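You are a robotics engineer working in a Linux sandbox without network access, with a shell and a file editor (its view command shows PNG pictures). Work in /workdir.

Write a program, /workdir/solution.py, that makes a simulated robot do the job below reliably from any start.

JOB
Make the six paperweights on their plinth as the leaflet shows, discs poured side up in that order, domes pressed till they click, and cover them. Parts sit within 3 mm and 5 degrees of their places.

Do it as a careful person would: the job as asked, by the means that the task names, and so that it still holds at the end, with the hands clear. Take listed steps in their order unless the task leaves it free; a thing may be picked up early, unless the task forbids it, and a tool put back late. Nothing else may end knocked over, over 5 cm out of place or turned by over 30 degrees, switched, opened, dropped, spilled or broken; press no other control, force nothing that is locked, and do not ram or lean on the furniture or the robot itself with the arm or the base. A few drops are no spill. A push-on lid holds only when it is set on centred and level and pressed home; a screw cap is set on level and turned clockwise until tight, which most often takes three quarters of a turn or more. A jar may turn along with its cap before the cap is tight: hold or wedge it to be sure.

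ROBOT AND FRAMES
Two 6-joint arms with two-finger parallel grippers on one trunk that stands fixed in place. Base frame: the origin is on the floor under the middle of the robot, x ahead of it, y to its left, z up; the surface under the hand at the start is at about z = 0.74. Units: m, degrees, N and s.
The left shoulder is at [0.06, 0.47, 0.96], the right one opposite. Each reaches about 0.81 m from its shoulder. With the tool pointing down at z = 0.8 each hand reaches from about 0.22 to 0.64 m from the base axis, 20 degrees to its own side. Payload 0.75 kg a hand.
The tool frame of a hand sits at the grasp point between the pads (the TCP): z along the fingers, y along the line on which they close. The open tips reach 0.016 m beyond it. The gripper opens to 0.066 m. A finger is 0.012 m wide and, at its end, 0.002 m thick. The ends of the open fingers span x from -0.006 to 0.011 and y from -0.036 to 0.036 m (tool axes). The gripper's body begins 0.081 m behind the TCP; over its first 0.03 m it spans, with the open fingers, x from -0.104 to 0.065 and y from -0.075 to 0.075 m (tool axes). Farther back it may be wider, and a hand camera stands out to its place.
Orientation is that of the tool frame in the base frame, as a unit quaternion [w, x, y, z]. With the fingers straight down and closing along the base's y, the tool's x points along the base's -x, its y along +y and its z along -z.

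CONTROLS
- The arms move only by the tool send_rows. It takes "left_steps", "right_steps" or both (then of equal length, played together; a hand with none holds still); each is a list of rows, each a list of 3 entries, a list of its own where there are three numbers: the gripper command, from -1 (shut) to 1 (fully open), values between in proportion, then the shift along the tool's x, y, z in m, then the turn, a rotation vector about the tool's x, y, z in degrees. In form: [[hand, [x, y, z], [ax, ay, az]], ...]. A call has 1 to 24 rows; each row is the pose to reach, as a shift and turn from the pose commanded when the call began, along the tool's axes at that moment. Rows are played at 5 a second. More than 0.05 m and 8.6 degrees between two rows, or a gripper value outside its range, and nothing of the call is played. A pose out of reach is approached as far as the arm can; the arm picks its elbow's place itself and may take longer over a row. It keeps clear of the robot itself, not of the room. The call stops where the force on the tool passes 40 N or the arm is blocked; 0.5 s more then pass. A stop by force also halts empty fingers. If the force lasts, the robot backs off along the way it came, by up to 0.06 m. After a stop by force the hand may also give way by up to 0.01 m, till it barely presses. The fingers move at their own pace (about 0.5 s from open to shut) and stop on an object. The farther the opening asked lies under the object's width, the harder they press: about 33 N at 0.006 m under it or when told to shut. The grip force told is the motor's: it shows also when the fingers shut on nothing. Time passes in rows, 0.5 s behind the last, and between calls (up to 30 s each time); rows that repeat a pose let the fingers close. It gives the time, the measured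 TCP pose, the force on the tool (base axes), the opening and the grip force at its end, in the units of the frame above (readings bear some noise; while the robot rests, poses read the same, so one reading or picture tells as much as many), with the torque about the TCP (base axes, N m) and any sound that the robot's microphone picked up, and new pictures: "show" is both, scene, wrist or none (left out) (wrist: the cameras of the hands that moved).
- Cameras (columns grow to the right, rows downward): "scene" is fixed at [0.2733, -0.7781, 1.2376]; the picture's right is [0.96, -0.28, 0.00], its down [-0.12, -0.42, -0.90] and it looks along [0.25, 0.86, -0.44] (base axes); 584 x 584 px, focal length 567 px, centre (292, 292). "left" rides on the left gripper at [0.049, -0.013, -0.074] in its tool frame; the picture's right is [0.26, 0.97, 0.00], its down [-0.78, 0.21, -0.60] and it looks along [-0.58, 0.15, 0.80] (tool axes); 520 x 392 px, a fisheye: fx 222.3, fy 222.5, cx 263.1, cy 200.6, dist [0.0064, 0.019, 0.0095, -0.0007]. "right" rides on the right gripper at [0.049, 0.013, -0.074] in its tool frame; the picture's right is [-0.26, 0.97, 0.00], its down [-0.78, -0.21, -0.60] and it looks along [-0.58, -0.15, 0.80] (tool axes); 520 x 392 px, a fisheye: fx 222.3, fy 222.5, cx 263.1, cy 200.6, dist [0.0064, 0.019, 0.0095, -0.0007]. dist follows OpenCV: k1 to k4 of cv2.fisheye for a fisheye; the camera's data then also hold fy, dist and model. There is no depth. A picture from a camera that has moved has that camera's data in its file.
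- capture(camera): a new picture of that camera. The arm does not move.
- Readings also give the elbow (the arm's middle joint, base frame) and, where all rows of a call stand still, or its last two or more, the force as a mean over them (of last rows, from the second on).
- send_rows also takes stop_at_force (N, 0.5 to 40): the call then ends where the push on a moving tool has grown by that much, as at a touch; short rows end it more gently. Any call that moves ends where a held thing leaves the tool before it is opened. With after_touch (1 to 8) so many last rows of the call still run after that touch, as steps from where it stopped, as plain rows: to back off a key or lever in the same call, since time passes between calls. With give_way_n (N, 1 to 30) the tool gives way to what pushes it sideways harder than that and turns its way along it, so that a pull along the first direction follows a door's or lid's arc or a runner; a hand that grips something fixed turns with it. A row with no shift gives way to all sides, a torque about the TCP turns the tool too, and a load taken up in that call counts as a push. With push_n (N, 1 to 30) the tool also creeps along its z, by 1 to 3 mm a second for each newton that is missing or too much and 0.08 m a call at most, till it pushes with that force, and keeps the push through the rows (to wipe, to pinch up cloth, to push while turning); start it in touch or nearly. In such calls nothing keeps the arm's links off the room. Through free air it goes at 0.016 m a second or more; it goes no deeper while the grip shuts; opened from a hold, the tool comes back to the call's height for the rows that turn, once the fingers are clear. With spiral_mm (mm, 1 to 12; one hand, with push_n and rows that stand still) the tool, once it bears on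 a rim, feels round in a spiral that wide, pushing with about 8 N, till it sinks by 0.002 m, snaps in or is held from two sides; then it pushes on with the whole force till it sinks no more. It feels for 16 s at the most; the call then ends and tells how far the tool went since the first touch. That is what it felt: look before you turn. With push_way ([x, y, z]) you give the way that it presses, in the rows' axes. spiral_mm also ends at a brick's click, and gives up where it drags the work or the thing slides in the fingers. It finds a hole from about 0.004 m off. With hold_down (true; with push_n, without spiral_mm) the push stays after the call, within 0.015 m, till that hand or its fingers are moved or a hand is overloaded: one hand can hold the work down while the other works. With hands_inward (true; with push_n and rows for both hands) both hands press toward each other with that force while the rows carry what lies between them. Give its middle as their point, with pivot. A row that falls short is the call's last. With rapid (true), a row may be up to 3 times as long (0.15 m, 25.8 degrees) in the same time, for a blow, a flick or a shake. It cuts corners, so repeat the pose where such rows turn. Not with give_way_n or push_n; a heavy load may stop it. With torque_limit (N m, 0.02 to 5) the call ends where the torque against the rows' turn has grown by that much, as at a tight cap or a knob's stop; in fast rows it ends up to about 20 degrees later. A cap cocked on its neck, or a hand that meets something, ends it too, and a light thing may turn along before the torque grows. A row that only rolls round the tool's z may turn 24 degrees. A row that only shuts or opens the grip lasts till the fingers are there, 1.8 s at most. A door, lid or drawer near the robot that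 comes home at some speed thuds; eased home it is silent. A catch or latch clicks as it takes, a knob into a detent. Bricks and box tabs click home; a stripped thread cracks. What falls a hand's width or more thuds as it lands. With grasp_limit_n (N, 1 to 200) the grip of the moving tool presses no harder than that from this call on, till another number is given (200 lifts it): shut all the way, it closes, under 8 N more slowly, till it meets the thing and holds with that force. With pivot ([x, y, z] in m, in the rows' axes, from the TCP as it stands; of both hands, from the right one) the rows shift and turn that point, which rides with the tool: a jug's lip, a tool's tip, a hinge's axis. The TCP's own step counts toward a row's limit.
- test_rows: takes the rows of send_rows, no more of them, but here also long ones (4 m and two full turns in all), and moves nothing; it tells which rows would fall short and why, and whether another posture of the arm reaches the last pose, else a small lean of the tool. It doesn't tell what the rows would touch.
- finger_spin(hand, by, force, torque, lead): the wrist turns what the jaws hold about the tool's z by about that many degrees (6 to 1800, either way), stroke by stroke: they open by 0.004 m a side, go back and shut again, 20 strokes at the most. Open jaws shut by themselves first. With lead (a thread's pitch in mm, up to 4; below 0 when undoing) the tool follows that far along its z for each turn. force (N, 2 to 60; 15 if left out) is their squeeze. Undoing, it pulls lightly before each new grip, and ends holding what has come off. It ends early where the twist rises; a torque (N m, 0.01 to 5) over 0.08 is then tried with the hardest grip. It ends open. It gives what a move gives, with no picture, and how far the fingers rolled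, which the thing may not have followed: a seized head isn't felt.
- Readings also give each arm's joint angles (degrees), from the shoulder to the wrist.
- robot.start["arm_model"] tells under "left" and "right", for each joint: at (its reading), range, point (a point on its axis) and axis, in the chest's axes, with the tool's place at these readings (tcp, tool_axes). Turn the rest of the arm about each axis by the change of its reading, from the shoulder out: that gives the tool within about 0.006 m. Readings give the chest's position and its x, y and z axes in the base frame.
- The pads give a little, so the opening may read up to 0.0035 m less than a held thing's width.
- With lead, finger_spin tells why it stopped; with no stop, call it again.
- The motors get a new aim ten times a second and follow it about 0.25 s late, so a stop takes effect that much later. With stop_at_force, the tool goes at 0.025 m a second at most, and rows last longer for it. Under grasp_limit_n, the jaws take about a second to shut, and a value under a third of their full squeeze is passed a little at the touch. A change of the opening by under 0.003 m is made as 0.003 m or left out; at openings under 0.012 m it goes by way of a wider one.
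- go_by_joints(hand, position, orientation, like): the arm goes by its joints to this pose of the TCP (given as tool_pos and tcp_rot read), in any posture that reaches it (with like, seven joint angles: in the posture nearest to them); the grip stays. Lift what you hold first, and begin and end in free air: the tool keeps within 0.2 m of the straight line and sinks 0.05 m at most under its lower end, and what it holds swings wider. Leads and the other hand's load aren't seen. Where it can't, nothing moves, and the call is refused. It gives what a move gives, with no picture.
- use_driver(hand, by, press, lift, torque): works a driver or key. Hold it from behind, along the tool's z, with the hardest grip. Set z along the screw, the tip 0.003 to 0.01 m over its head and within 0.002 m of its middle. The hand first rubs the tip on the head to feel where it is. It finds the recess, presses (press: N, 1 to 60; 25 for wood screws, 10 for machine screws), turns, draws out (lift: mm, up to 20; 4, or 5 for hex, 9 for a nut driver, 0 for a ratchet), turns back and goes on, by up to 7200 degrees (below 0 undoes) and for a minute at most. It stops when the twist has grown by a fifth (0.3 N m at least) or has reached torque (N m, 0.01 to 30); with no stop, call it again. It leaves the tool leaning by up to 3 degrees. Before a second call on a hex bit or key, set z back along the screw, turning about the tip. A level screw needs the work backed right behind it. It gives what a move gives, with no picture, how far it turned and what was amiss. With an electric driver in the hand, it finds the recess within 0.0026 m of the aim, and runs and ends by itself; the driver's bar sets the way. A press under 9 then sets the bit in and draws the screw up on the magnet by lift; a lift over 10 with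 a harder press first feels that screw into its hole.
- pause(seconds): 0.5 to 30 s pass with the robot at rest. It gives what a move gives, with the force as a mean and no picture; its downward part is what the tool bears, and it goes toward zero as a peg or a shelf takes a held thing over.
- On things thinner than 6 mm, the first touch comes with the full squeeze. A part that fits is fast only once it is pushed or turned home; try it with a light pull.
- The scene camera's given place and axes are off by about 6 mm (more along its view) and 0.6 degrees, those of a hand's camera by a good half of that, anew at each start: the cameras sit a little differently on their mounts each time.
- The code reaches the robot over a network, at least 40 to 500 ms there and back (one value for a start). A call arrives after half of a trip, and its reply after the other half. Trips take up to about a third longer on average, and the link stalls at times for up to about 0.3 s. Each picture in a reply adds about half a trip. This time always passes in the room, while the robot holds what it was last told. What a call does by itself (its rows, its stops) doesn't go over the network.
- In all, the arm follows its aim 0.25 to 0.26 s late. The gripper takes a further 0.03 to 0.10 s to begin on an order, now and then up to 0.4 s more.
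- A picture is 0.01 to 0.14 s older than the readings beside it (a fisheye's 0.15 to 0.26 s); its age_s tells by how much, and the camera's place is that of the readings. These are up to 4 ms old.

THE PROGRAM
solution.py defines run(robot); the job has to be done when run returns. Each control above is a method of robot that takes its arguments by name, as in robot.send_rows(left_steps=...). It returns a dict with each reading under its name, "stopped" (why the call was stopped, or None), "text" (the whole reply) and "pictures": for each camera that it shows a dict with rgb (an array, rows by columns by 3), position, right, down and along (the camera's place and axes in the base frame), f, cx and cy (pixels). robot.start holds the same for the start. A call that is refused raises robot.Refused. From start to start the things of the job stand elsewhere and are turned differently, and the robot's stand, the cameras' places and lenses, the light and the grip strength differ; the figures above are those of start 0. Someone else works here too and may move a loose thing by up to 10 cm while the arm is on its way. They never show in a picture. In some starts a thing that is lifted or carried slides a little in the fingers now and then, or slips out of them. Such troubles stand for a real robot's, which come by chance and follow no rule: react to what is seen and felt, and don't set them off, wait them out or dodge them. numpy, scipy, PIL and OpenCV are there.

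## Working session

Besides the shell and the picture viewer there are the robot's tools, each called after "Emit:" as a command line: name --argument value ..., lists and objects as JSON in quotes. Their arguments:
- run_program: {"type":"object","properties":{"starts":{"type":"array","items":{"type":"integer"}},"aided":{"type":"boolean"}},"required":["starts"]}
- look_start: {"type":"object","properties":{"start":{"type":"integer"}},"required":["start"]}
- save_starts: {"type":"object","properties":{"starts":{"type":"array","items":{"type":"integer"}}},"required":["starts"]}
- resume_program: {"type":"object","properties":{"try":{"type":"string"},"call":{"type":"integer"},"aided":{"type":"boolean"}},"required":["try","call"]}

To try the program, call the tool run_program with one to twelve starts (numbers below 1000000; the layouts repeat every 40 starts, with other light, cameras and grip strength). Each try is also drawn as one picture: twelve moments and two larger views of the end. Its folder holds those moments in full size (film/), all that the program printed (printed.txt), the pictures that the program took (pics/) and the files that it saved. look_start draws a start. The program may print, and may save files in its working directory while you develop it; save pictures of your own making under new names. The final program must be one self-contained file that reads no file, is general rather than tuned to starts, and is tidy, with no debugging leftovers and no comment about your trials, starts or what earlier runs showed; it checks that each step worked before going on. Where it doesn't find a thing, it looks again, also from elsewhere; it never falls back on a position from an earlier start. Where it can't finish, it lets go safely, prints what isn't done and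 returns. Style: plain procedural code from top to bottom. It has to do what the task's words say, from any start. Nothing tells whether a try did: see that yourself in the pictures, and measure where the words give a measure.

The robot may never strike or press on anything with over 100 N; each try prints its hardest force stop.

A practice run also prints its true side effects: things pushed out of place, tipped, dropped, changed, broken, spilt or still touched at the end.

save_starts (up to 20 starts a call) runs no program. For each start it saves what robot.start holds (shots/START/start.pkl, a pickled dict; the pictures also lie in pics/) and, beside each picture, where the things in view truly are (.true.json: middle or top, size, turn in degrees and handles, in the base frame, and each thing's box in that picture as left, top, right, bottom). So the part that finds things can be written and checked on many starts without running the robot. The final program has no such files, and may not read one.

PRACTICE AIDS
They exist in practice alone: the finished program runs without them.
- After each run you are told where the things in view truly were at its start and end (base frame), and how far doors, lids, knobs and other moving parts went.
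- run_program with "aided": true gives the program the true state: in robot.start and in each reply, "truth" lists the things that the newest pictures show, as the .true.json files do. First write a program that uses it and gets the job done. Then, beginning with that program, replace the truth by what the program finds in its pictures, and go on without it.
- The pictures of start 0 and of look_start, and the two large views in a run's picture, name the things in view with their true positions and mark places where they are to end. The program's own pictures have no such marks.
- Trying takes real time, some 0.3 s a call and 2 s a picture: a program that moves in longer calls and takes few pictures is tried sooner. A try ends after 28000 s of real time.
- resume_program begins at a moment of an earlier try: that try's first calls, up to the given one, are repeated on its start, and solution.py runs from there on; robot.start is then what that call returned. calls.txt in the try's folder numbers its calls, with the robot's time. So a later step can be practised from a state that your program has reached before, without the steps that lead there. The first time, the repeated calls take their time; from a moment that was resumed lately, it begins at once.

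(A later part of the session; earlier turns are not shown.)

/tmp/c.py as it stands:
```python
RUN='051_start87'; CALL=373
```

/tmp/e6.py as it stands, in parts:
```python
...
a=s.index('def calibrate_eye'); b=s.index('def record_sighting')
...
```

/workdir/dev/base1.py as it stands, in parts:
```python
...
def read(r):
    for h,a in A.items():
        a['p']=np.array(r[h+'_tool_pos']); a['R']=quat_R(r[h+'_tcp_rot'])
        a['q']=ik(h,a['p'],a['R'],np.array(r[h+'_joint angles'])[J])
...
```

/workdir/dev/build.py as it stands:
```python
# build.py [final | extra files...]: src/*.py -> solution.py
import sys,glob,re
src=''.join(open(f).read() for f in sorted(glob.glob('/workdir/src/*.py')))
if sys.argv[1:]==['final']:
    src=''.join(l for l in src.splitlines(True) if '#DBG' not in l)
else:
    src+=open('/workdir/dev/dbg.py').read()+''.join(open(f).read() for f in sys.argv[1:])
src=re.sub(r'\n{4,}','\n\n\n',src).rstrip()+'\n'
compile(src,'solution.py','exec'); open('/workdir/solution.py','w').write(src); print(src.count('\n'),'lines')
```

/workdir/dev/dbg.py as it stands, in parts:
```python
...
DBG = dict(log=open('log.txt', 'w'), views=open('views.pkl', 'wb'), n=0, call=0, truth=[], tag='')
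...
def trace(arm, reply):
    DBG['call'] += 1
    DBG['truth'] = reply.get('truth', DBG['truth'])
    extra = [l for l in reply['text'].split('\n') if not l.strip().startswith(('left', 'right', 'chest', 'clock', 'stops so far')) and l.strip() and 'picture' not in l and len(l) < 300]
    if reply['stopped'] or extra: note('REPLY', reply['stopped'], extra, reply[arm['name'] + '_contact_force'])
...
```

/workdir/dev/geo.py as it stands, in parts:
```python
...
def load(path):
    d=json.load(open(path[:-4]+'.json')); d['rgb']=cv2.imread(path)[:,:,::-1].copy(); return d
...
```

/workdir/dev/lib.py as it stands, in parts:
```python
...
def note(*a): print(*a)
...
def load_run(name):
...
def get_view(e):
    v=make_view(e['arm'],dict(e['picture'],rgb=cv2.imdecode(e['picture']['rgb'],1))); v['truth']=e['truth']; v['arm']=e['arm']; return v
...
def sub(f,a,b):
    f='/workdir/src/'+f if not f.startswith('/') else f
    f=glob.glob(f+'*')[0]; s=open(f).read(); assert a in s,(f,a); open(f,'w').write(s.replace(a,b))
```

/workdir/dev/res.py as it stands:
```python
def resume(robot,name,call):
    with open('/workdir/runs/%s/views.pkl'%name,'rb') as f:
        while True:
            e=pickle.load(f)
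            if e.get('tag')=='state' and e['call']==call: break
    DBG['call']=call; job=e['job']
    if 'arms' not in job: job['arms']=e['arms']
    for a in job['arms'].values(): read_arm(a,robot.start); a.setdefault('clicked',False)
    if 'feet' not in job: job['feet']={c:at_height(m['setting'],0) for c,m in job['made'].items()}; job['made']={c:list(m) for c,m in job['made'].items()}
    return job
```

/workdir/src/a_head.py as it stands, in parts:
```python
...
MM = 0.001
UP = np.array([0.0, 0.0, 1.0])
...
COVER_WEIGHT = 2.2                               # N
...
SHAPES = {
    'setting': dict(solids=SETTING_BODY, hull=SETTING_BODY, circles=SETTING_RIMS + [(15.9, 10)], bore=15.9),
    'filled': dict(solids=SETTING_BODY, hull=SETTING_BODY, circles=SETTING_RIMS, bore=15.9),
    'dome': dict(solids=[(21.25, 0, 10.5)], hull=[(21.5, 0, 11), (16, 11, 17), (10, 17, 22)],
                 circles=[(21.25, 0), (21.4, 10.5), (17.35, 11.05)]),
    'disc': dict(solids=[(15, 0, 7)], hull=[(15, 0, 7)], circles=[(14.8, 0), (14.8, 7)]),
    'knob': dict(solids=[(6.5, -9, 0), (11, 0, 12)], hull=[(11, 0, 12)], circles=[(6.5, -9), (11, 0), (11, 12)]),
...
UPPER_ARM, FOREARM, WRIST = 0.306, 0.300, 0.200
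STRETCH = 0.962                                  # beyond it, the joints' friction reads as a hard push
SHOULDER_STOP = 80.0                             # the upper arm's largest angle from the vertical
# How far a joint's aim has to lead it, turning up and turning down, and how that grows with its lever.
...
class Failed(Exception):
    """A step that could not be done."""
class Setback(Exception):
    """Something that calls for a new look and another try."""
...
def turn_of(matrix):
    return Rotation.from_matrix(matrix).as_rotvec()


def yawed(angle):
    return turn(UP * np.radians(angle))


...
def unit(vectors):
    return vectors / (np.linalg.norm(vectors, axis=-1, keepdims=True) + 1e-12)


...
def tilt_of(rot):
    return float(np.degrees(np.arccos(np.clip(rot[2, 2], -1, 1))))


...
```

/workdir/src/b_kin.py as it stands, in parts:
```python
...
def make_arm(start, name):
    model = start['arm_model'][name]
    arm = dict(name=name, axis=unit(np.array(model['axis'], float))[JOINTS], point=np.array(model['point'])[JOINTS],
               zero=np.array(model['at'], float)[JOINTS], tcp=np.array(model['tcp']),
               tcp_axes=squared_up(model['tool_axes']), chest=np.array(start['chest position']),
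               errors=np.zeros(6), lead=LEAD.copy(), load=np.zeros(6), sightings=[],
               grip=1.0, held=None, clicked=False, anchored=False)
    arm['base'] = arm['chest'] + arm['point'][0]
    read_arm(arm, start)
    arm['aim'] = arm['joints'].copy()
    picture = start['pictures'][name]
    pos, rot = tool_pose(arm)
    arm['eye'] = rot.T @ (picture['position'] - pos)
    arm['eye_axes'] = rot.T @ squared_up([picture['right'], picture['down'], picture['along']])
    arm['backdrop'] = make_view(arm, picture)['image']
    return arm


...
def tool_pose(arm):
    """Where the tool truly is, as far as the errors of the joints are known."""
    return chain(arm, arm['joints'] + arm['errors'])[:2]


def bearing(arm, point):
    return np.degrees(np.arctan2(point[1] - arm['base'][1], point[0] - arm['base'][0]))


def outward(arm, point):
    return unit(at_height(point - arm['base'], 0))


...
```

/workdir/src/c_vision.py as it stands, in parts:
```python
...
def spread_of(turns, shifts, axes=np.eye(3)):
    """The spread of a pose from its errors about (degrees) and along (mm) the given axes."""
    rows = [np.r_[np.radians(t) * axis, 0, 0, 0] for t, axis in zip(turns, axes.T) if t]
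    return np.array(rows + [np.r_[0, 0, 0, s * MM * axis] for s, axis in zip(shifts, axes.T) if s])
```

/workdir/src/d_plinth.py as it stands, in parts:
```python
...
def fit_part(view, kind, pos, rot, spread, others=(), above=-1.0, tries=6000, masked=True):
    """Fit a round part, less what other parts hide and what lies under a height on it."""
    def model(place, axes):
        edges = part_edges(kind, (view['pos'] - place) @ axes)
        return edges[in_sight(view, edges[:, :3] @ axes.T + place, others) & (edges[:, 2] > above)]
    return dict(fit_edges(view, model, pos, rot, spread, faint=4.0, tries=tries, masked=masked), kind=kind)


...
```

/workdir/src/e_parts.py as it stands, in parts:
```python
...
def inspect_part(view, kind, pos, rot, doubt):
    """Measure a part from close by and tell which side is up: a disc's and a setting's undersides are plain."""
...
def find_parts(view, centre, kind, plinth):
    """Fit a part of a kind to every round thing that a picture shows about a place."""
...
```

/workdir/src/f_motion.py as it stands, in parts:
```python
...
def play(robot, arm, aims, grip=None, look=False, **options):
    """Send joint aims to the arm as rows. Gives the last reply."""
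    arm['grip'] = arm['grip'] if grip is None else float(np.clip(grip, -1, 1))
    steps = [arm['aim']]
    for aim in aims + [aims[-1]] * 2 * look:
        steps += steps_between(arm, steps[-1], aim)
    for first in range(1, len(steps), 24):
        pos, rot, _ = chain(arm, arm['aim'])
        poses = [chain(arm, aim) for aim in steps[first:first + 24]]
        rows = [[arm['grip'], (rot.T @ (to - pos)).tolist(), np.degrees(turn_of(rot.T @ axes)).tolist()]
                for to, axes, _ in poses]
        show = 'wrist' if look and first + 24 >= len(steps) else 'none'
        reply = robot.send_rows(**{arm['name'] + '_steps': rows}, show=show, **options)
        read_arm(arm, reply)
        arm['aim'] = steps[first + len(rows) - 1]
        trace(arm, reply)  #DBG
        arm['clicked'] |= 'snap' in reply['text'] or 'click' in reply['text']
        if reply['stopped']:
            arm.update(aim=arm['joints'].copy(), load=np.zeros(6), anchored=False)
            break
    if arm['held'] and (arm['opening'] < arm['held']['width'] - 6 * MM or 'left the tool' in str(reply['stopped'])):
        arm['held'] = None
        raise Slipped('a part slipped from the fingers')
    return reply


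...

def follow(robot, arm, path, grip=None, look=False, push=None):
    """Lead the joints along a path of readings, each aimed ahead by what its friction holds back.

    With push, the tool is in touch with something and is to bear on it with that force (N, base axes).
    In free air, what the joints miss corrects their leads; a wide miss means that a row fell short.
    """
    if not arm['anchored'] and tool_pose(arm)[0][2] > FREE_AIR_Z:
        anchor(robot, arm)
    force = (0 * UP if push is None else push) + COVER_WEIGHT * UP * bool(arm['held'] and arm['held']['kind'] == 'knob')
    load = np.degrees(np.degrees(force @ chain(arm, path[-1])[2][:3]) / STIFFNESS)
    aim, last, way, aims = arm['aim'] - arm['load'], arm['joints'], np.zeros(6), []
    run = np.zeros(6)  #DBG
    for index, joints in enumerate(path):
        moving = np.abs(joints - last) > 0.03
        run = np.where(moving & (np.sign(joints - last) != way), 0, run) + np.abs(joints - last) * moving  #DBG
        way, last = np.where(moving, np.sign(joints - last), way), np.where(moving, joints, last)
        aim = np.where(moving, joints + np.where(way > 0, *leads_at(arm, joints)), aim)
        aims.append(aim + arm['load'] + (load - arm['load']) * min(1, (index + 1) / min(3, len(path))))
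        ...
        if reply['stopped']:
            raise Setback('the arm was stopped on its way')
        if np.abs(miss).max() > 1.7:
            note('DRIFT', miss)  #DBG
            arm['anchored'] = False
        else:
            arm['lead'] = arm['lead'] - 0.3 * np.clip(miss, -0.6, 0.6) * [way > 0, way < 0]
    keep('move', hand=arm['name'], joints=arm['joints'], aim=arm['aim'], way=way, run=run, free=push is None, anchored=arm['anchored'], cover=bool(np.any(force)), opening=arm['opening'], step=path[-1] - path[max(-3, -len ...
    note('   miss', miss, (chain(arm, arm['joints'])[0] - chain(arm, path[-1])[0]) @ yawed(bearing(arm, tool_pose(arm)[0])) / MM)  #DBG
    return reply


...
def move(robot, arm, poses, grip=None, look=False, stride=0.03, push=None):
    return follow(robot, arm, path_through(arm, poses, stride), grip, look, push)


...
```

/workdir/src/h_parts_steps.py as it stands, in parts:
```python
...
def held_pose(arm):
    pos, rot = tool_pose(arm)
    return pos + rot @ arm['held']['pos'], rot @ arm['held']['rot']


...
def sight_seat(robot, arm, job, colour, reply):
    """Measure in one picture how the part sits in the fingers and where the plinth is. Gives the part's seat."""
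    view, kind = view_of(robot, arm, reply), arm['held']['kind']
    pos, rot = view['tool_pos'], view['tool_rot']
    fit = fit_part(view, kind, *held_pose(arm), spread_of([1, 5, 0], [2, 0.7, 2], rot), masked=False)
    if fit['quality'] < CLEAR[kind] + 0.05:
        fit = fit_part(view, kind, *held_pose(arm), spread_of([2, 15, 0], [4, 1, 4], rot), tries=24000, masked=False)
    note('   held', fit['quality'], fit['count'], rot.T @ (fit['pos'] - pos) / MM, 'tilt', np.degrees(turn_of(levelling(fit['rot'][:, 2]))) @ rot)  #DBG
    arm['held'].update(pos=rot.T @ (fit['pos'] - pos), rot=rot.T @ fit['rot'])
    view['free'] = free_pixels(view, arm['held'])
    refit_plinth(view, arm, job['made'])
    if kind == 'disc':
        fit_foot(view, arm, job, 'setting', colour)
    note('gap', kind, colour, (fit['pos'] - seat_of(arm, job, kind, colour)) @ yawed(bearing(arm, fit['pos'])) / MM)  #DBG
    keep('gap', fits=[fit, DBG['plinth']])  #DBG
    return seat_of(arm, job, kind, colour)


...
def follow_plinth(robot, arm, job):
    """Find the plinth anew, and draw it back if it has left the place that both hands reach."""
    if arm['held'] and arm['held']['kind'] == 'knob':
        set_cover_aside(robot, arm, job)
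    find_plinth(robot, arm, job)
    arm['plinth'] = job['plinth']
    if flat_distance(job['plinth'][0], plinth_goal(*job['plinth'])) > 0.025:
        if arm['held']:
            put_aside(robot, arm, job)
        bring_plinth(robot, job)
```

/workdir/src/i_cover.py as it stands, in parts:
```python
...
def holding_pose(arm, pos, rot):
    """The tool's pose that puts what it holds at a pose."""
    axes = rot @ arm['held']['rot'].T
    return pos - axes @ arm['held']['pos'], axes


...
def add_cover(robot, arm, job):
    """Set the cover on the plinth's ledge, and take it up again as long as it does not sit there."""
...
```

```bash
cd /workdir; cat src/d_plinth.py | sed -n 1,70p; ls runs | tail -70 | tr '\n' ' '; df -h /workdir | tail -1
```

```text
# ---------------------------------------------------------------- edge models

def crosses_cylinder(points, eye, radius, low, high):
    """Whether the lines from the points to the eye pass through an upright cylinder about the origin."""
    way = eye - points
    rise = np.maximum(way[:, 2], 1e-6)
    first, last = np.maximum((low - points[:, 2]) / rise, 0), np.minimum((high - points[:, 2]) / rise, 1)
    nearest = -(points[:, :2] * way[:, :2]).sum(1) / ((way[:, :2] ** 2).sum(1) + 1e-12)
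    closest = points[:, :2] + np.clip(nearest, first, last)[:, None] * way[:, :2]
    return (last > first) & (np.linalg.norm(closest, axis=1) < radius)


def in_sight(view, points, others):
    """Which points are not hidden by the given parts."""
    clear = np.ones(len(points), bool)
    for other in others:
        local, eye = (points - other['pos']) @ other['rot'], (view['pos'] - other['pos']) @ other['rot']
        for radius, low, high in np.array(SHAPES[other['kind']]['hull']) * MM:
            clear &= ~crosses_cylinder(local, eye, radius + 0.3 * MM, low, high + 0.3 * MM)
    return clear


def part_edges(kind, eye, count=44):
    """The circles and flanks of a round part that face an eye, all from the middle of its underside."""
    shape = SHAPES[kind]
    edges = [circle_edges(r * MM, z * MM, count) for r, z in shape['circles']]
    for radius, low, high in np.array(shape['solids']) * MM:
        if np.hypot(*eye[:2]) > 1.5 * radius:
            for way in (-1, 1):
                angle = np.arctan2(eye[1], eye[0]) + way * np.arccos(radius / np.hypot(*eye[:2]))
                x, y = radius * np.cos(angle), radius * np.sin(angle)
                edges.append(line_edges([x, y, low], [x, y, high], count // 14))
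    edges = np.vstack(edges)
    points, hidden = edges[:, :3], np.zeros(len(edges), bool)
    for radius, low, high in np.array(shape['solids']) * MM:
        hidden |= crosses_cylinder(points, eye, radius - 0.03 * MM, low, high - 0.03 * MM)
    if 'bore' in shape:
        mouth = points + (eye - points) * ((high - points[:, 2]) / (eye[2] - points[:, 2]))[:, None]
        inside = np.hypot(*points[:, :2].T) < (shape['bore'] + 0.1) * MM
        hidden[inside] = np.hypot(*mouth[inside, :2].T) > (shape['bore'] + 0.01) * MM
    return edges[~hidden]


def fit_part(view, kind, pos, rot, spread, others=(), above=-1.0, tries=6000, masked=True):
    """Fit a round part, less what other parts hide and what lies under a height on it."""
    def model(place, axes):
        edges = part_edges(kind, (view['pos'] - place) @ axes)
        return edges[in_sight(view, edges[:, :3] @ axes.T + place, others) & (edges[:, 2] > above)]
    return dict(fit_edges(view, model, pos, rot, spread, faint=4.0, tries=tries, masked=masked), kind=kind)


def slot_centre(colour):
    return np.r_[PLACES[colour], 0] * MM


def parts_on(pos, rot, made):
    """The parts that stand on the plinth; made lists, by colour, the kinds that are in place."""
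    return [dict(kind=kind, colour=colour, rot=rot,
                 pos=pos + rot @ (slot_centre(colour) + (SEAT_HEIGHT[kind] - RECESS_DEPTH) * UP))
            for colour, kinds in made.items() for kind in kinds if kind != 'disc']


def fit_plinth(view, pos, rot, spread, made):
    """Fit the plate's edge and the rims of the recesses, less what the parts hide."""
    rims = [circle_edges(RECESS_RADIUS, 0, 36, -1, slot_centre(colour)) for colour in PLACES]
    edges = np.vstack([box_edges(PLATE_HALF, 0, (56, 38), 1)] + rims)

    def model(place, axes):
        return edges[in_sight(view, edges[:, :3] @ axes.T + place, parts_on(place, axes, made))]
033_start46 033_start47 034_start45 035_start45 036_start45 037_start11 038_start15 038_start18 038_start40 038_start41 038_start42 038_start43 038_start45 038_start47 039_start44 039_start48 039_start49 039_start50 039_start51 039_start52 039_start53 039_start54 039_start55 039_start56 039_start57 039_start58 040_start52 041_start52 042_start52 043_start52 044_start52 045_start52 046_start52 047_start52 048_start50 049_start50 050_start59 050_start80 050_start81 050_start82 050_start83 050_start85 050_start92 050_start94 051_start80 051_start84 051_start86 051_start87 051_start88 051_start89 051_start90 051_start91 051_start93 051_start95 051_start96 051_start97 052_start87 053_start87 054_start120 054_start121 054_start122 054_start123 054_start124 054_start125 054_start126 054_start127 054_start128 054_start129 054_start98 054_start99 /dev/vda        252G   12G   70G  14% /
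```

```bash
cd /workdir; cat > dev/an_disc.py <<'EOF'
exec(open('/workdir/dev/lib.py').read())
rows=[]
for d in sorted(glob.glob('/workdir/runs/05[014]_*')):
    V,K=load_run(d.split('/')[-1]); seen=set()
    for n,e in V.items():
        h=e['arm']['held']
        if h and h['kind']=='disc' and not h['upturned'] and abs(h['pos'][1])<1e-9 and any(k['n']==n and k['tag']=='gap' for k in K):
            rows.append((d.split('/')[-1],n,e))
print(len(rows)); pickle.dump(rows,open('/tmp/held.pkl','wb'))
EOF
python3 dev/an_disc.py
cat > /tmp/b.py <<'EOF'
exec(open('/workdir/dev/lib.py').read())
rows=pickle.load(open('/tmp/held.pkl','rb'))
views=[get_view(e) for _,_,e in rows]
base=dict(SHAPES['disc'])
def run(shape,idx,sp=([1,5,0],[2,.7,2]),tries=6000):
    SHAPES['disc']=shape; out=[]
    for i in idx:
        v=views[i]; a=v['arm']; pos,rot=held_pose(a); R=v['tool_rot']
        f=fit_part(v,'disc',pos,rot,spread_of(*sp,R),masked=False,tries=tries)
        out.append([f['quality'],f['count'],np.degrees(turn_of(f['rot']@rot.T))@R[:,1],*(R.T@(f['pos']-pos)/MM)])
    return np.array(out)
exec(open('/workdir/src/h_parts_steps.py').read())
idx=range(0,len(rows),5)
o=run(base,idx); print('base',o.mean(0),o.std(0))
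for r,z in [(14.8,0),(14.4,0),(14,0),(13.6,0),(14.8,1.5),(14.8,2.5),(14.8,3.5),(14.4,1.5),(14.4,2.5),(13,0)]:
    o=run(dict(base,solids=[(r,z,7)],circles=[(r,z),(14.8,7)]),idx); print(r,z,o.mean(0),o.std(0))
EOF
time python3 /tmp/b.py
```

```text
202
base [ 0.64 50.   -0.68 -0.52 -0.4  -0.11] [0.06 0.   1.09 0.62 0.12 0.65]
14.8 0 [ 0.65 68.49 -0.6  -0.69 -0.48  0.06] [0.05 0.67 0.74 0.63 0.12 0.68]
14.4 0 [ 0.65 68.78  0.91  0.05 -0.3  -0.92] [0.05 0.52 0.55 0.62 0.13 0.66]
14 0 [ 0.58 68.83  1.08  0.58 -0.14 -1.6 ] [0.04 0.73 2.89 0.7  0.14 0.72]
13.6 0 [ 0.56 67.83 -5.55  0.43  0.02 -1.2 ] [0.05 0.91 3.35 0.67 0.19 0.82]
14.8 1.5 [ 0.65 68.56  0.09 -0.21 -0.36 -0.47] [0.05 0.63 0.61 0.62 0.11 0.61]
14.8 2.5 [ 0.59 68.49 -0.63 -0.1  -0.32 -0.55] [0.04 0.63 1.45 0.63 0.1  0.63]
14.8 3.5 [ 0.57 67.93 -3.88 -0.35 -0.35 -0.14] [0.04 1.05 3.23 0.68 0.12 0.56]
14.4 1.5 [ 0.59 68.63 -0.45  0.38 -0.22 -1.22] [0.05 0.82 3.31 0.71 0.12 0.69]
14.4 2.5 [ 0.59 67.49 -6.16  0.07 -0.19 -0.7 ] [0.05 1.11 3.12 0.67 0.13 0.61]
13 0 [ 0.52 68.83 -1.3  -0.11 -0.24 -0.47] [0.04 0.54 2.42 0.9  0.28 0.93]
real	0m9.894s
user	0m16.272s
sys	0m0.411s
```

```bash
cd /workdir; cat > /tmp/b2.py <<'EOF'
exec(open('/tmp/b.py').read().split("idx=range")[0])
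idx=range(len(rows))
for name,shape in [('base',base)]+[((r,z),dict(base,solids=[(r,z,7)],circles=[(r,z),(14.8,7)])) for r,z in [(14.8,0),(14.8,0.8)]]:
    o=run(shape,idx); w=run(shape,idx,([2,15,0],[4,1,4]),24000)
    print(name,'narrow',o.mean(0),o.std(0),'minq',np.sort(o[:,0])[:5]); print('   wide',w.mean(0),w.std(0))
    print('   outliers narrow',[(rows[i][0][4:],rows[i][1],o[i,[0,2]]) for i in idx if abs(o[i,2])>4][:8])
    print('   outliers wide',sum(abs(w[:,2])>4),[(rows[i][0][4:],rows[i][1],o[i,0].round(2),w[i,[0,2]]) for i in idx if abs(w[i,2])>4][:8])
EOF
time python3 /tmp/b2.py
```

```text
base narrow [ 0.64 50.   -0.64 -0.57 -0.41 -0.07] [0.05 0.   0.74 0.56 0.12 0.62] minq [0.51 0.51 0.52 0.53 0.54]
   wide [ 0.64 49.85 -2.74 -0.75 -0.45  0.21] [0.05 0.93 4.5  0.64 0.15 0.75]
   outliers narrow [('start129', 92, array([ 0.54, -6.56]))]
   outliers wide 33 [('start59', 70, np.float64(0.59), array([  0.61, -14.14])), ('start81', 71, np.float64(0.59), array([  0.59, -12.48])), ('start92', 61, np.float64(0.69), array([  0.7 , -15.64])), ('start92', 71, np.float64(0.68), array([ 0.67, -4.02])), ('start80', 50, np.float64(0.56), array([  0.61, -11.28])), ('start80', 68, np.float64(0.59), array([ 0.59, -6.95])), ('start80', 73, np.float64(0.59), array([ 0.65, -9.54])), ('start89', 74, np.float64(0.54), array([  0.56, -16.73]))]
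(14.8, 0) narrow [ 0.65 68.47 -0.73 -0.71 -0.47  0.06] [0.04 0.59 0.68 0.57 0.12 0.66] minq [0.53 0.54 0.54 0.55 0.55]
   wide [ 0.65 68.46 -0.83 -0.75 -0.51  0.14] [0.04 0.58 1.08 0.6  0.14 0.75]
   outliers narrow []
   outliers wide 2 [('start80', 68, np.float64(0.6), array([0.59, 7.46])), ('start120', 63, np.float64(0.58), array([0.58, 5.24]))]
(14.8, 0.8) narrow [ 0.66 68.51 -0.28 -0.43 -0.4  -0.25] [0.04 0.57 0.62 0.57 0.12 0.65] minq [0.54 0.56 0.56 0.58 0.58]
   wide [ 0.66 68.47 -0.4  -0.47 -0.43 -0.19] [0.04 1.05 1.3  0.61 0.13 0.69]
   outliers narrow []
   outliers wide 1 [('start99', 83, np.float64(0.65), array([  0.63, -15.67]))]
real	0m29.752s
user	0m53.451s
sys	0m2.419s
```

```bash
cd /workdir; python3 - <<'EOF'
exec(open('/workdir/dev/lib.py').read())
# stretch ratio and force readings at cover grasps
import re
for d in sorted(glob.glob('/workdir/runs/0[345]*_start*')):
    try: L=open(d+'/log.txt').read().split('\n')
    except: continue
    for l in L:
        m=re.search(r'hover knob.*tilt \S+ \((\S+) (\S+)\)',l)
        if m and float(m.group(2))>22: print(d.split('/')[-1], l[:130]); 
    for l in L:
        if 'passed its limit' in l: print('    STOP',d.split('/')[-1],l[:30],l[-25:]); break
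EOF
```

```text
032_start13 c455 v148 hover knob 0.582 94 [-0.38 0.24 0.31] [731.7 -231.6 805.8] tilt 0.443 (7.99e-15 40.0)
032_start13 c466 v151 hover knob 0.631 86 [0.16 0.26 0.55] [688.3 -235.2 805.5] tilt 0.321 (-6.89e-15 26.0)
032_start2 c414 v135 hover knob 0.598 91 [-0.23 0.14 0.79] [722.1 -242.9 806.4] tilt 0.607 (-9.56e-16 36.0)
032_start2 c424 v138 hover knob 0.649 84 [0.30 0.47 0.40] [680.5 -249.3 805.6] tilt 0.549 (2.31e-15 24.0)
032_start3 c416 v136 hover knob 0.61 90 [0.60 -0.10 0.58] [725.5 -289.0 806.8] tilt 0.316 (1.89e-15 32.0)
    STOP 033_start15 c162 v73 REPLY stopped in row  ured one) (13.4 4.1 -0.1)
033_start19 c378 v122 hover knob 0.588 86 [0.73 -0.54 0.45] [677.1 -217.8 806.3] tilt 0.063 (5.22e-15 26.0)
    STOP 033_start45 c180 v53 REPLY stopped in row  sured one) (3.7 -4.4 1.9)
    STOP 033_start47 c298 v142 REPLY stopped in row red one) (-1.0 -0.4 -1.7)
038_start42 c418 v126 hover knob 0.623 91 [-0.64 0.01 0.90] [720.6 -243.5 806.2] tilt 0.605 (2.15e-15 36.0)
038_start43 c401 v123 hover knob 0.583 90 [-0.38 -0.28 1.30] [725.5 -288.7 806.6] tilt 0.298 (-1.24e-15 32.0)
    STOP 039_start52 c547 v165 REPLY stopped in row ured one) (2.4 -3.0 -0.4)
039_start53 c390 v121 hover knob 0.585 92 [-0.93 0.20 1.12] [729.5 -231.9 807.3] tilt 0.43 (-1.15e-16 40.0)
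039_start53 c403 v124 hover knob 0.615 90 [-0.98 0.10 1.27] [688.8 -235.6 806.4] tilt 0.482 (-2.36e-15 28.0)
    STOP 048_start50 c187 v10 REPLY stopped in row  measured one) (0.6 0.4 0)
050_start59 c407 v151 hover knob  0.628 90 [-0.43 0.11 0.29] [676.8 -217.2 807.0] tilt 0.0446 (2.72e-16 26.0) 0.139
050_start82 c430 v139 hover knob  0.589 92 [0.30 0.18 0.99] [721.5 -244.2 805.9] tilt 0.639 (-4.15e-16 36.0) 0.129
050_start83 c397 v126 hover knob  0.589 89 [0.15 0.03 0.23] [724.5 -288.4 806.9] tilt 0.384 (-2.99e-16 32.0) 0.142
    STOP 051_start87 c406 v133 REPLY stopped in row ured one) (12.4 15.7 2.0)
051_start93 c411 v128 hover knob  0.586 94 [0.07 0.51 0.71] [730.3 -233.0 805.3] tilt 0.678 (-4.86e-16 40.0) 0.107
051_start93 c421 v131 hover knob  0.609 88 [-0.00 0.17 0.35] [687.2 -236.4 804.9] tilt 0.365 (2.85e-16 26.0) 0.125
054_start122 c389 v129 hover knob  0.585 93 [-0.59 -0.42 1.28] [721.2 -243.6 806.4] tilt 0.621 (-1.23e-15 36.0) 0.127
    STOP 054_start122 c393 v129 REPLY stopped in row red one) (-22.8 -8.3 1.2)
054_start123 c394 v123 hover knob  0.57 92 [-0.51 -0.16 0.90] [724.7 -289.1 807.1] tilt 0.0805 (8.4e-16 32.0) 0.153
054_start99 c386 v131 hover knob  0.634 85 [0.53 -0.04 0.12] [678.3 -216.4 807.2] tilt 0.633 (-6.89e-17 26.0) 0.149
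```

```bash
cd /workdir; cat > /tmp/b3.py <<'EOF'
exec(open('/workdir/dev/lib.py').read())
base=dict(SHAPES['disc']); new=dict(base,solids=[(14.8,0.8,7)],circles=[(14.8,0.8),(14.8,7)])
H=[];S=[]
for d in sorted(glob.glob('/workdir/runs/05[14]_*'))[::2]:
    V,K=load_run(d.split('/')[-1]); c=0
    for k in K:
        if k['tag']=='hover' and k['fit']['kind']=='disc' and c<6:
            c+=1; v=get_view(V[k['n']]); f=k['fit']; r=[]
            for sh in (base,new):
                SHAPES['disc']=sh
                g=inspect_part(v,'disc',f['pos']+np.array([1,1,1])*MM,np.eye(3),7*MM*unit(f['pos']-v['pos']))
                r+= [g['quality'],tilt_of(g['rot']),*((g['pos']-f['pos'])/MM),g['name']==f['name']]
            H.append(r)
            if c==1:
                v=get_view(V[k['n']-1]); o=[]
                for sh in (base,new):
                    SHAPES['disc']=sh
                    fs=find_parts(v,f['pos'][:2]+[0.04,-0.04],'disc',v['arm']['plinth'])
                    o.append(' '.join('%s%.2f'%(p['name'][:2],p['quality']) for p in sorted(fs,key=lambda p:-p['quality'])[:10]))
                print(d[-9:],o[0]); print('         ',o[1])
H=np.array(H,float); print(len(H)); print(H.mean(0)); print(H.std(0)); print(H.min(0)); print(H.max(0))
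EOF
time python3 /tmp/b3.py
```

```text
1_start80 bl0.83 ye0.81 te0.80 pi0.72 pu0.72 or0.67 pi0.59 or0.48 or0.41 te0.30
          te0.79 bl0.76 pu0.73 pi0.73 or0.67 ye0.67 pi0.50 te0.47 or0.42 or0.38
1_start86 bl0.82 ye0.82 te0.75 pi0.75 or0.74 pu0.69 pu0.66 ye0.47 ye0.37
          te0.80 bl0.76 pi0.75 or0.72 ye0.68 pu0.67 pu0.47 ye0.42 ye0.30 te0.23
1_start88 ye0.84 te0.82 or0.78 bl0.77 pu0.77 pi0.75 pi0.68 or0.51 ye0.39 or0.36
          bl0.75 te0.70 pu0.69 or0.68 ye0.66 pi0.65 pu0.59 or0.42 ye0.40 or0.33
1_start90 ye0.83 bl0.81 or0.77 te0.75 pi0.74 pu0.70 or0.49 or0.44 ye0.43 or0.37
          ye0.80 te0.77 pi0.76 bl0.71 pu0.62 or0.61 or0.42 or0.38 or0.29 or0.28
1_start93 te0.80 bl0.80 pu0.75 pi0.74 ye0.69 pi0.68 or0.62 or0.57 or0.42
          bl0.74 pu0.69 te0.67 pi0.61 ye0.57 or0.53 pi0.50 or0.42 or0.30
1_start96 ye0.78 bl0.77 te0.77 pu0.76 pi0.65 or0.64 pi0.63 or0.57
          pu0.69 bl0.68 te0.67 pi0.61 ye0.60 or0.52 pi0.49 or0.42 ye0.28
_start120 ye0.82 bl0.78 pi0.77 te0.77 or0.74 pu0.69 pi0.58 or0.48 te0.46 or0.46
          pi0.76 te0.75 pu0.74 bl0.74 ye0.72 or0.70 pi0.50 or0.40 or0.37 or0.34
_start122 te0.83 bl0.82 pi0.77 pu0.77 ye0.74 or0.71 pi0.63 or0.55 or0.46 or0.44
          bl0.78 te0.71 pu0.69 or0.66 pi0.64 ye0.64 pi0.47 or0.39 or0.38 or0.36
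_start124 ye0.81 bl0.79 te0.78 or0.76 pu0.72 pi0.69 pi0.67 or0.51 or0.35 or0.33
          bl0.69 te0.67 or0.66 pi0.64 pu0.64 ye0.63 pi0.45 or0.38 or0.35 or0.29
_start126 te0.82 bl0.73 pi0.72 pu0.71 pi0.64 ye0.62 or0.58 or0.53 or0.45 ye0.38
          te0.80 pu0.75 pi0.73 bl0.70 ye0.54 or0.52 or0.51 pi0.45 or0.45 ye0.31
_start128 ye0.83 te0.82 bl0.79 or0.76 pu0.75 pi0.73 pi0.65 te0.55 or0.52 or0.45
          bl0.67 pu0.66 ye0.63 te0.62 or0.61 pi0.60 pi0.47 ye0.46 or0.40 ye0.39
4_start98 ye0.86 te0.82 bl0.78 or0.77 pi0.73 pu0.70 pi0.63 or0.55 or0.53 ye0.40
          ye0.66 pu0.64 or0.64 pi0.63 te0.62 bl0.61 pi0.46 or0.44 or0.38 ye0.34
72
[ 0.74  0.86 -0.01  0.    0.04  1.    0.7   0.28 -0.13 -0.01  0.23  1.  ]
[0.05 3.08 0.22 0.09 0.38 0.   0.04 0.16 0.25 0.15 0.39 0.  ]
[ 0.62  0.01 -1.11 -0.46 -1.17  1.    0.61  0.02 -1.26 -0.46 -0.77  1.  ]
[ 0.81 19.28  0.48  0.26  0.85  1.    0.82  0.67  0.33  0.58  1.27  1.  ]
real	0m33.295s
user	1m4.585s
sys	0m0.810s
```

View /workdir/runs/054_start122/film.png

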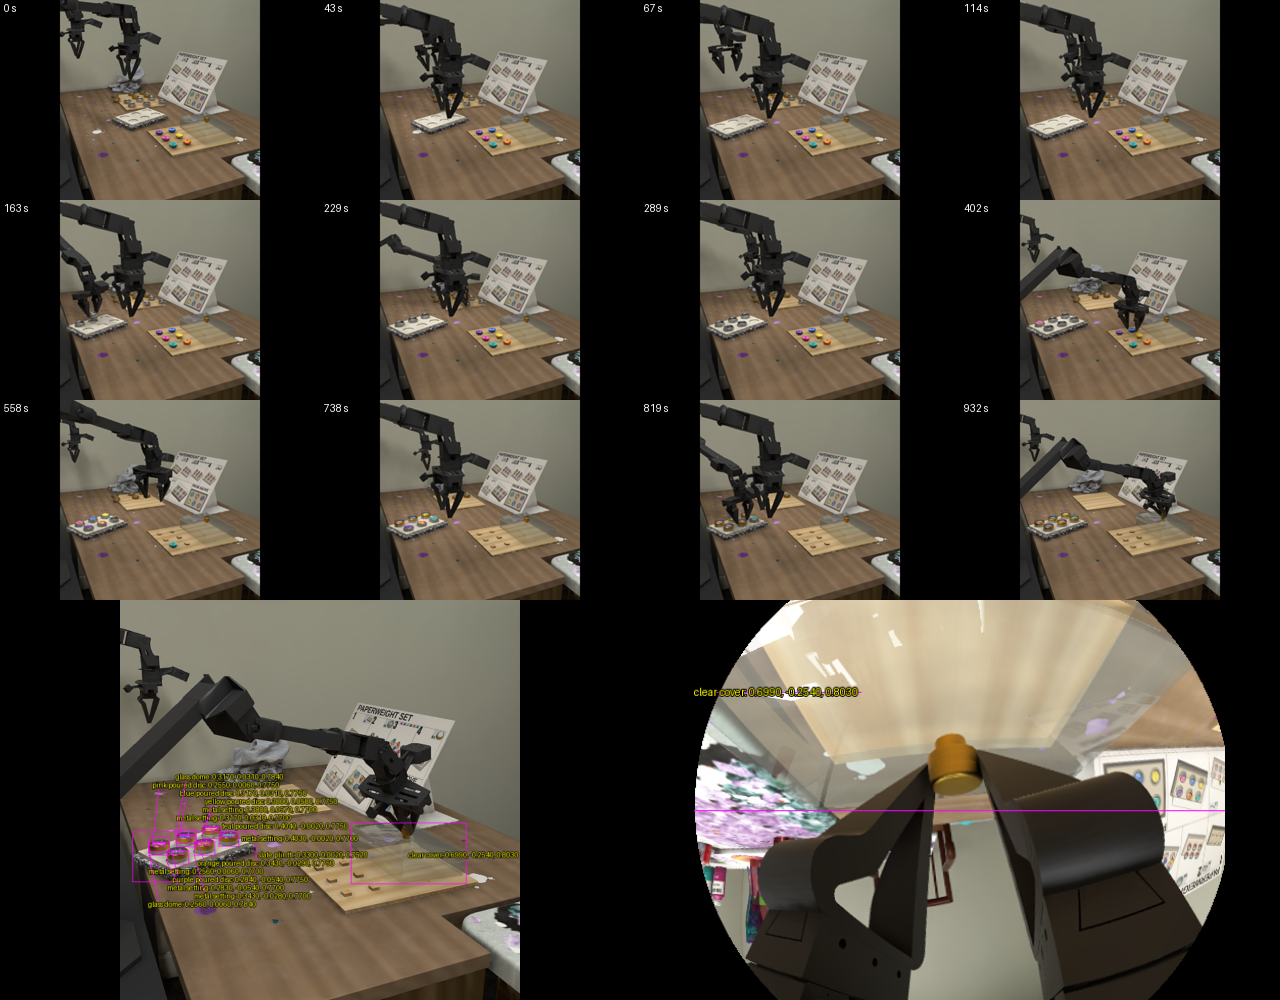

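```bash
cd /workdir; cat > /tmp/p.py <<'EOF'
exec(open('/workdir/dev/lib.py').read())
sub('a_', "'disc': dict(solids=[(15, 0, 7)], hull=[(15, 0, 7)], circles=[(14.8, 0), (14.8, 7)]),",
          "'disc': dict(solids=[(14.8, 0.8, 7)], hull=[(15, 0, 7)], circles=[(14.8, 0.8), (14.8, 7)]),")
sub('h_', '''        fit = fit_part(view, kind, *held_pose(arm), spread_of([2, 15, 0], [4, 1, 4], rot), tries=24000, masked=False)
''', '''        slid = fit_part(view, kind, *held_pose(arm), spread_of([2, 15, 0], [4, 1, 4], rot), tries=24000, masked=False)
        fit = slid if slid['quality'] > fit['quality'] + 0.02 else fit
''')
EOF
python3 /tmp/p.py
cat > dev/exp30.py <<'EOF'
_trace = trace
def trace(arm, reply):
    _trace(arm, reply)
    pos, rot = tool_pose(arm)
    span = np.linalg.norm(pos - WRIST * rot[:, 2] - arm['chest'] - arm['point'][1]) / (UPPER_ARM + FOREARM)
    note('      F', np.array(reply[arm['name'] + '_contact_force']) @ yawed(bearing(arm, pos)), reply[arm['name'] + '_wrist_torque'], 'span', span, arm['joints'], bool(reply['stopped']))
def draw_cover_nearer(robot, arm, job):
    pos, rot = held_pose(arm)
    way = unit(np.array([1.0, 0, 0]) + 0.5 * outward(arm, pos))
    def go(back, up, stride):
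        note('GO', back, up, stride)
        try: move(robot, arm, [holding_pose(arm, pos - back * MM * way + up * MM * UP, rot)], stride=stride * MM)
        except Setback as e: note('STOPPED')
    go(0, 10, 4); go(10, 12, 2); go(25, 12, 3); go(42, 12, 4); go(42, 30, 6); go(10, 30, 4); go(42, 30, 8); go(80, 30, 12); go(120, 30, 20); go(60, 30, 20); go(42, 10, 4); go(42, 0, 4)
    raise Failed('x')
def run(robot):
    job=resume(robot,RUN,CALL); arm=job['arms']['right']
    try:
        add_cover(robot,arm,job)
    except (Failed,Setback) as e: print('FAILED',e)
EOF
echo "RUN='054_start122'; CALL=386" > /tmp/c.py; python3 dev/build.py dev/res.py /tmp/c.py dev/exp30.py; grep -c capture runs/054_start122/calls.txt
```

```text
1798 lines
0
```

Emit:
resume_program --try "054_start122" --call 386

```text
start 122: the program ran to its end; ended at 944 s after 22 calls; force stops 2, the hardest at 40 N; side effects: pw lid is still touched; picture: runs/055_start122/film.png
truly, at the start (base frame, m): slate plinth middle [0.533, 0.018, 0.752], turned -162.0 degrees; metal setting middle [0.553, 0.274, 0.758], turned -90.0 degrees; teal poured disc middle [0.54, -0.307, 0.759], turned -90.0 degrees; metal setting middle [0.553, 0.202, 0.758], turned -90.0 degrees; orange poured disc middle [0.598, -0.307, 0.759], turned -90.0 degrees; metal setting middle [0.625, 0.274, 0.758], turned -90.0 degrees; purple poured disc middle [0.54, -0.183, 0.759], turned -90.0 degrees; metal setting middle [0.634, 0.192, 0.758], turned 149.0 degrees; yellow poured disc middle [0.598, -0.245, 0.759], turned -90.0 degrees; metal setting middle [0.697, 0.274, 0.758], turned -90.0 degrees; blue poured disc middle [0.598, -0.183, 0.759], turned -90.0 degrees; metal setting middle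 [0.725, 0.194, 0.758], turned 44.0 degrees; pink poured disc middle [0.54, -0.245, 0.759], turned -90.0 degrees; clear cover middle [0.723, -0.245, 0.784], turned -90.0 degrees; glass dome middle [0.521, 0.418, 0.76], turned -135.0 degrees; glass dome middle [0.508, 0.343, 0.758], turned 126.0 degrees
truly, at the end (base frame, m): slate plinth middle [0.33, 0.002, 0.752], turned -157.0 degrees; metal setting middle [0.256, 0.006, 0.77], turned -135.0 degrees; teal poured disc middle [0.404, -0.002, 0.775], turned -56.0 degrees; metal setting middle [0.317, 0.031, 0.77], turned -120.0 degrees; orange poured disc middle [0.343, -0.029, 0.775], turned -50.0 degrees; metal setting middle [0.38, 0.057, 0.77], turned -124.0 degrees; purple poured disc middle [0.284, -0.054, 0.775], turned -14.0 degrees; metal setting middle [0.283, -0.054, 0.77], turned 107.0 degrees; yellow poured disc middle [0.38, 0.058, 0.775], turned -55.0 degrees; metal setting middle [0.343, -0.028, 0.77], turned -133.0 degrees; blue poured disc middle [0.317, 0.031, 0.775], turned -55.0 degrees; metal setting middle [0.403, -0.002, 0.77], turned 3.0 degrees; pink poured disc middle [0.255, 0.006, 0.775], turned -48.0 degrees; clear cover middle [0.683, -0.25, 0.786], turned -90.0 degrees; glass dome middle [0.256, 0.006, 0.784], turned 167.0 degrees; glass dome middle [0.317, 0.031, 0.784], turned 70.0 degrees
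FAILED x
```

```bash
cd /workdir; grep -v "miss" runs/055_start122/log.txt | cut -c1-200
```

```text
c386 v-1 ===== cover
c387 v-1       F [-20.8 -0.26 -5.80] (0.03 -0.35 -0.03) span 0.939 [20.5 35.3 51.4 0.12 77.0 -2.18] False
c387 v0 survey knob ((knob [721.4 -241.9 804.7] 0.695))
c388 v0       F [-5.28 0.22 2.60] (-0.19 0.27 -0.02) span 0.949 [17.4 51.0 47.8 0.90 49.3 -2.79] False
c388 v1 cover knob 0.636 [721.2 -243.7 805.8] [1.05 1.44] 90.7 0.246 225 (0.243 0.208 0.195 0.221 0.204 0.208 0.212 0.208 0.652 0.657 0.665 0.595 0.228 0.213 0.215 0.225 0.219 0.24)
c389 v1       F [-14.2 -1.17 3.00] (-0.07 0.25 0.02) span 0.956 [18.8 56.8 44.9 -0.51 41.5 -0.50] False
c389 v2 hover knob  0.611 91 [-0.42 -0.19 1.02] [721.1 -243.7 806.5] tilt 0.5 (-1.48e-15 36.0) 0.13
c390 v2       F [4.40 0.19 3.00] (-0.17 0.27 0.04) span 0.952 [18.9 57.9 46.8 -0.41 38.8 -0.73] False
c391 v2       F [-20.8 0.04 3.50] (-0.02 0.3 -0.02) span 0.951 [18.9 59.0 46.8 -0.42 38.1 -0.72] False
c392 v2       F [14.8 -0.31 -7.50] (-0.07 0 0) span 0.952 [18.9 58.5 46.7 -0.40 37.6 -0.71] False
c393 v2       F [-22.8 -0.64 2.40] (0.16 -0.26 -0.04) span 0.952 [18.9 59.1 46.6 -0.49 38.2 -0.70] False
c394 v2       F [11.7 -0.73 -7.10] (0 -0.09 0) span 0.952 [18.9 58.7 46.6 -0.48 38.2 -0.71] False
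c395 v2       F [29.6 -0.07 -0.20] (-0.11 0.3 -0.08) span 0.952 [18.9 58.6 46.7 -0.51 37.8 -0.69] False
c395 v2 shut [-2.14 0.05 -1.56] 21.0 plan [7.88 -0.01 17.6]
c395 v2 GO 0 10 4
c396 v2       F [16.8 0.18 -9.70] (-0.15 0.09 0.01) span 0.953 [18.9 57.8 46.1 -0.50 38.6 -0.69] False
c396 v2 GO 10 12 2
c397 v2       F [31.2 -0.68 -9.70] (-0.01 0.34 0.02) span 0.936 [19.0 54.7 52.1 -0.61 35.7 -0.42] False
c397 v2 GO 25 12 3
c398 v2       F [27.0 -0.67 -8.90] (-0.03 0.32 -0.03) span 0.913 [19.4 51.1 59.2 -1.11 32.5 0.59] False
c398 v2 GO 42 12 4
c399 v2       F [13.7 -0.44 -10.1] (0.19 -0.22 -0.01) span 0.886 [19.8 47.5 66.3 -1.78 29.1 1.22] False
c399 v2 GO 42 30 6
c400 v2       F [3.45 0.14 -12.0] (0.04 -0.32 0.03) span 0.886 [19.9 45.8 66.3 -1.21 30.7 0.60] False
c400 v2 GO 10 30 4
c401 v2       F [-23.9 0.24 -0.90] (0.03 -0.31 0) span 0.938 [19.2 53.1 51.6 -1.02 38.0 -0.02] False
c401 v2 GO 42 30 8
c402 v2 REPLY stopped in row 3 (right hand): the force on the tool passed its limit at 40 N (the readings are from after the stop); the commanded pose is now the measured one (stopped in row 3 (right 
c402 v2       F [-15.7 0.50 -2.00] (-0.01 -0.16 0.05) span 0.924 [19.4 52.6 56.0 -1.19 36.5 0.51] True
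c402 v2 STOPPED
c402 v2 GO 80 30 12
c403 v2 REPLY stopped in row 3 (right hand): the force on the tool passed its limit at 40 N (the readings are from after the stop); the commanded pose is now the measured one (stopped in row 3 (right 
c403 v2       F [-19.9 -0.78 0.00] (0.04 -0.31 0.04) span 0.907 [19.6 51.1 60.7 -1.89 33.7 1.42] True
c403 v2 STOPPED
c403 v2 GO 120 30 20
c404 v2       F [18.1 0.35 -7.40] (-0.11 0.34 -0.06) span 0.77 [22.0 31.7 90.3 -6.10 19.6 7.10] False
c404 v2 GO 60 30 20
c404 v2 ANCHOR right [0.08 -0.06 0.95 0.00 -0.28 0.20]
c405 v2       F [12.5 0.89 -6.20] (0.01 -0.1 0.04) span 0.765 [22.1 31.6 91.2 -6.11 19.3 7.29] False
c406 v2       F [-18.0 0.50 -1.00] (0.02 -0.28 0.03) span 0.859 [20.3 42.2 72.6 -1.82 28.0 1.59] False
c406 v2 GO 42 10 4
c407 v2       F [-17.3 0.98 -0.60] (-0.01 -0.12 0.02) span 0.884 [19.9 47.5 66.7 -1.72 28.9 0.90] False
c407 v2 GO 42 0 4
c408 v2       F [0.95 -0.02 3.10] (-0.26 0.37 -0.04) span 0.884 [19.9 48.3 66.8 -2.21 27.7 1.32] False
```

```bash
cd /workdir; cat > /tmp/f.py <<'EOF'
exec(open('/workdir/dev/lib.py').read())
R=[]
for d in sorted(glob.glob('/workdir/runs/05[014]_*')+glob.glob('/workdir/runs/039_*')):
    V,K=load_run(d.split('/')[-1])
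    for h in ('left','right'):
        M=[k for k in K if k['tag']=='move' and k['hand']==h and k['free'] and k['anchored'] and not k['cover']]
        if len(M)<20: continue
        lag=np.array([m['aim']-m['joints'] for m in M]); way=np.array([m['way'] for m in M]); run=np.array([m['run'] for m in M]); J=np.array([m['joints'] for m in M])
        w=[]
        for j in (1,2,4):
            ok=(run[:,j]>1)&(J[:,1]>35)
            w.append(np.median(lag[ok&(way[:,j]>0),j])-np.median(lag[ok&(way[:,j]<0),j]))
        R.append((d.split('/')[-1],h,np.array(w)))
R.sort(key=lambda r:-(r[2][0]*265+2*r[2][1]*227))
for r in R[:12]+R[len(R)//2:len(R)//2+2]+R[-2:]: print(r)
print(len(R),[ (i,r) for i,r in enumerate(R) if '122' in r[0]])
EOF
python3 /tmp/f.py
```

```text
('051_start87', 'right', array([1.87, 1.36, 0.53]))
('054_start120', 'right', array([2.08, 1.15, 0.56]))
('039_start53', 'right', array([1.98, 1.19, 0.35]))
('054_start99', 'right', array([1.94, 1.05, 0.44]))
('054_start125', 'right', array([1.89, 1.08, 0.39]))
('054_start122', 'left', array([1.84, 1.1 , 0.54]))
('050_start59', 'left', array([1.86, 1.07, 0.45]))
('051_start90', 'right', array([1.91, 1.03, 0.51]))
('039_start55', 'right', array([1.9 , 1.03, 0.37]))
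('051_start80', 'right', array([2.12, 0.88, 0.45]))
('054_start126', 'left', array([1.91, 1.  , 0.57]))
('051_start88', 'left', array([1.82, 1.03, 0.5 ]))
('050_start92', 'left', array([1.92, 0.75, 0.41]))
('039_start50', 'right', array([1.95, 0.72, 0.33]))
('054_start121', 'left', array([1.9 , 0.21, 0.26]))
('050_start80', 'right', array([ 1.24, -0.03,  0.66]))
88 [(5, ('054_start122', 'left', array([1.84, 1.1 , 0.54]))), (74, ('054_start122', 'right', array([1.85, 0.49, 0.14])))]
```

```bash
cd /workdir; cat > /tmp/p.py <<'EOF'
exec(open('/workdir/dev/lib.py').read())
sub('f_', '''def follow(robot, arm, path, grip=None, look=False, push=None):''', '''def slowed(joints, path):
    """Cut a path finer where the elbow is nearly straight, since there its friction at speed reads as a hard push."""
    steps = [joints]
    for joints in path:
        count = 1 + int(abs(joints[2] - steps[-1][2]) / 1.2) * (min(joints[2], steps[-1][2]) < ELBOW_BENT)
        steps += list(np.linspace(steps[-1], joints, count + 1)[1:])
    return steps[1:]


def follow(robot, arm, path, grip=None, look=False, push=None):''')
sub('f_', '''    force = (0 * UP if push is None else push) + COVER_WEIGHT * UP * bool(arm['held'] and arm['held']['kind'] == 'knob')
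''', '''    path = slowed(arm['joints'], path) if holds_cover(arm) or arm['wary'] else path
    force = (0 * UP if push is None else push) + COVER_WEIGHT * UP * holds_cover(arm)
''')
sub('f_', '''        if reply['stopped']:
            raise Setback('the arm was stopped on its way')''', '''        if reply['stopped']:
            arm['wary'] = True
            raise Setback('the arm was stopped on its way')''')
sub('b_', "grip=1.0, held=None, clicked=False, anchored=False)", "grip=1.0, held=None, clicked=False, anchored=False, wary=False)")
sub('b_', '''def bearing(arm, point):''', '''def holds_cover(arm):
    return bool(arm['held']) and arm['held']['kind'] == 'knob'


def bearing(arm, point):''')
sub('h_', "    if arm['held'] and arm['held']['kind'] == 'knob':\n", "    if holds_cover(arm):\n")
sub('j_', "    if arm['held'] and arm['held']['kind'] == 'knob':\n", "    if holds_cover(arm):\n")
sub('a_', '''SHOULDER_STOP =''', '''ELBOW_BENT = 66.0                                # the elbow's reading from which on it may turn fast under a load
SHOULDER_STOP =''')
sub('/workdir/dev/res.py', "a.setdefault('clicked',False)", "a.setdefault('clicked',False); a.setdefault('wary',False)")
sub('/workdir/dev/dbg.py', "    DBG['truth'] = reply", "    DBG['force'] = reply[arm['name'] + '_contact_force']\n    DBG['truth'] = reply")
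sub('f_', "@ yawed(bearing(arm, tool_pose(arm)[0])) / MM)  #DBG", "@ yawed(bearing(arm, tool_pose(arm)[0])) / MM, DBG['force'])  #DBG")
EOF
python3 /tmp/p.py; python3 dev/build.py dev/res.py /tmp/c.py dev/exp17.py
```

```text
1801 lines
```

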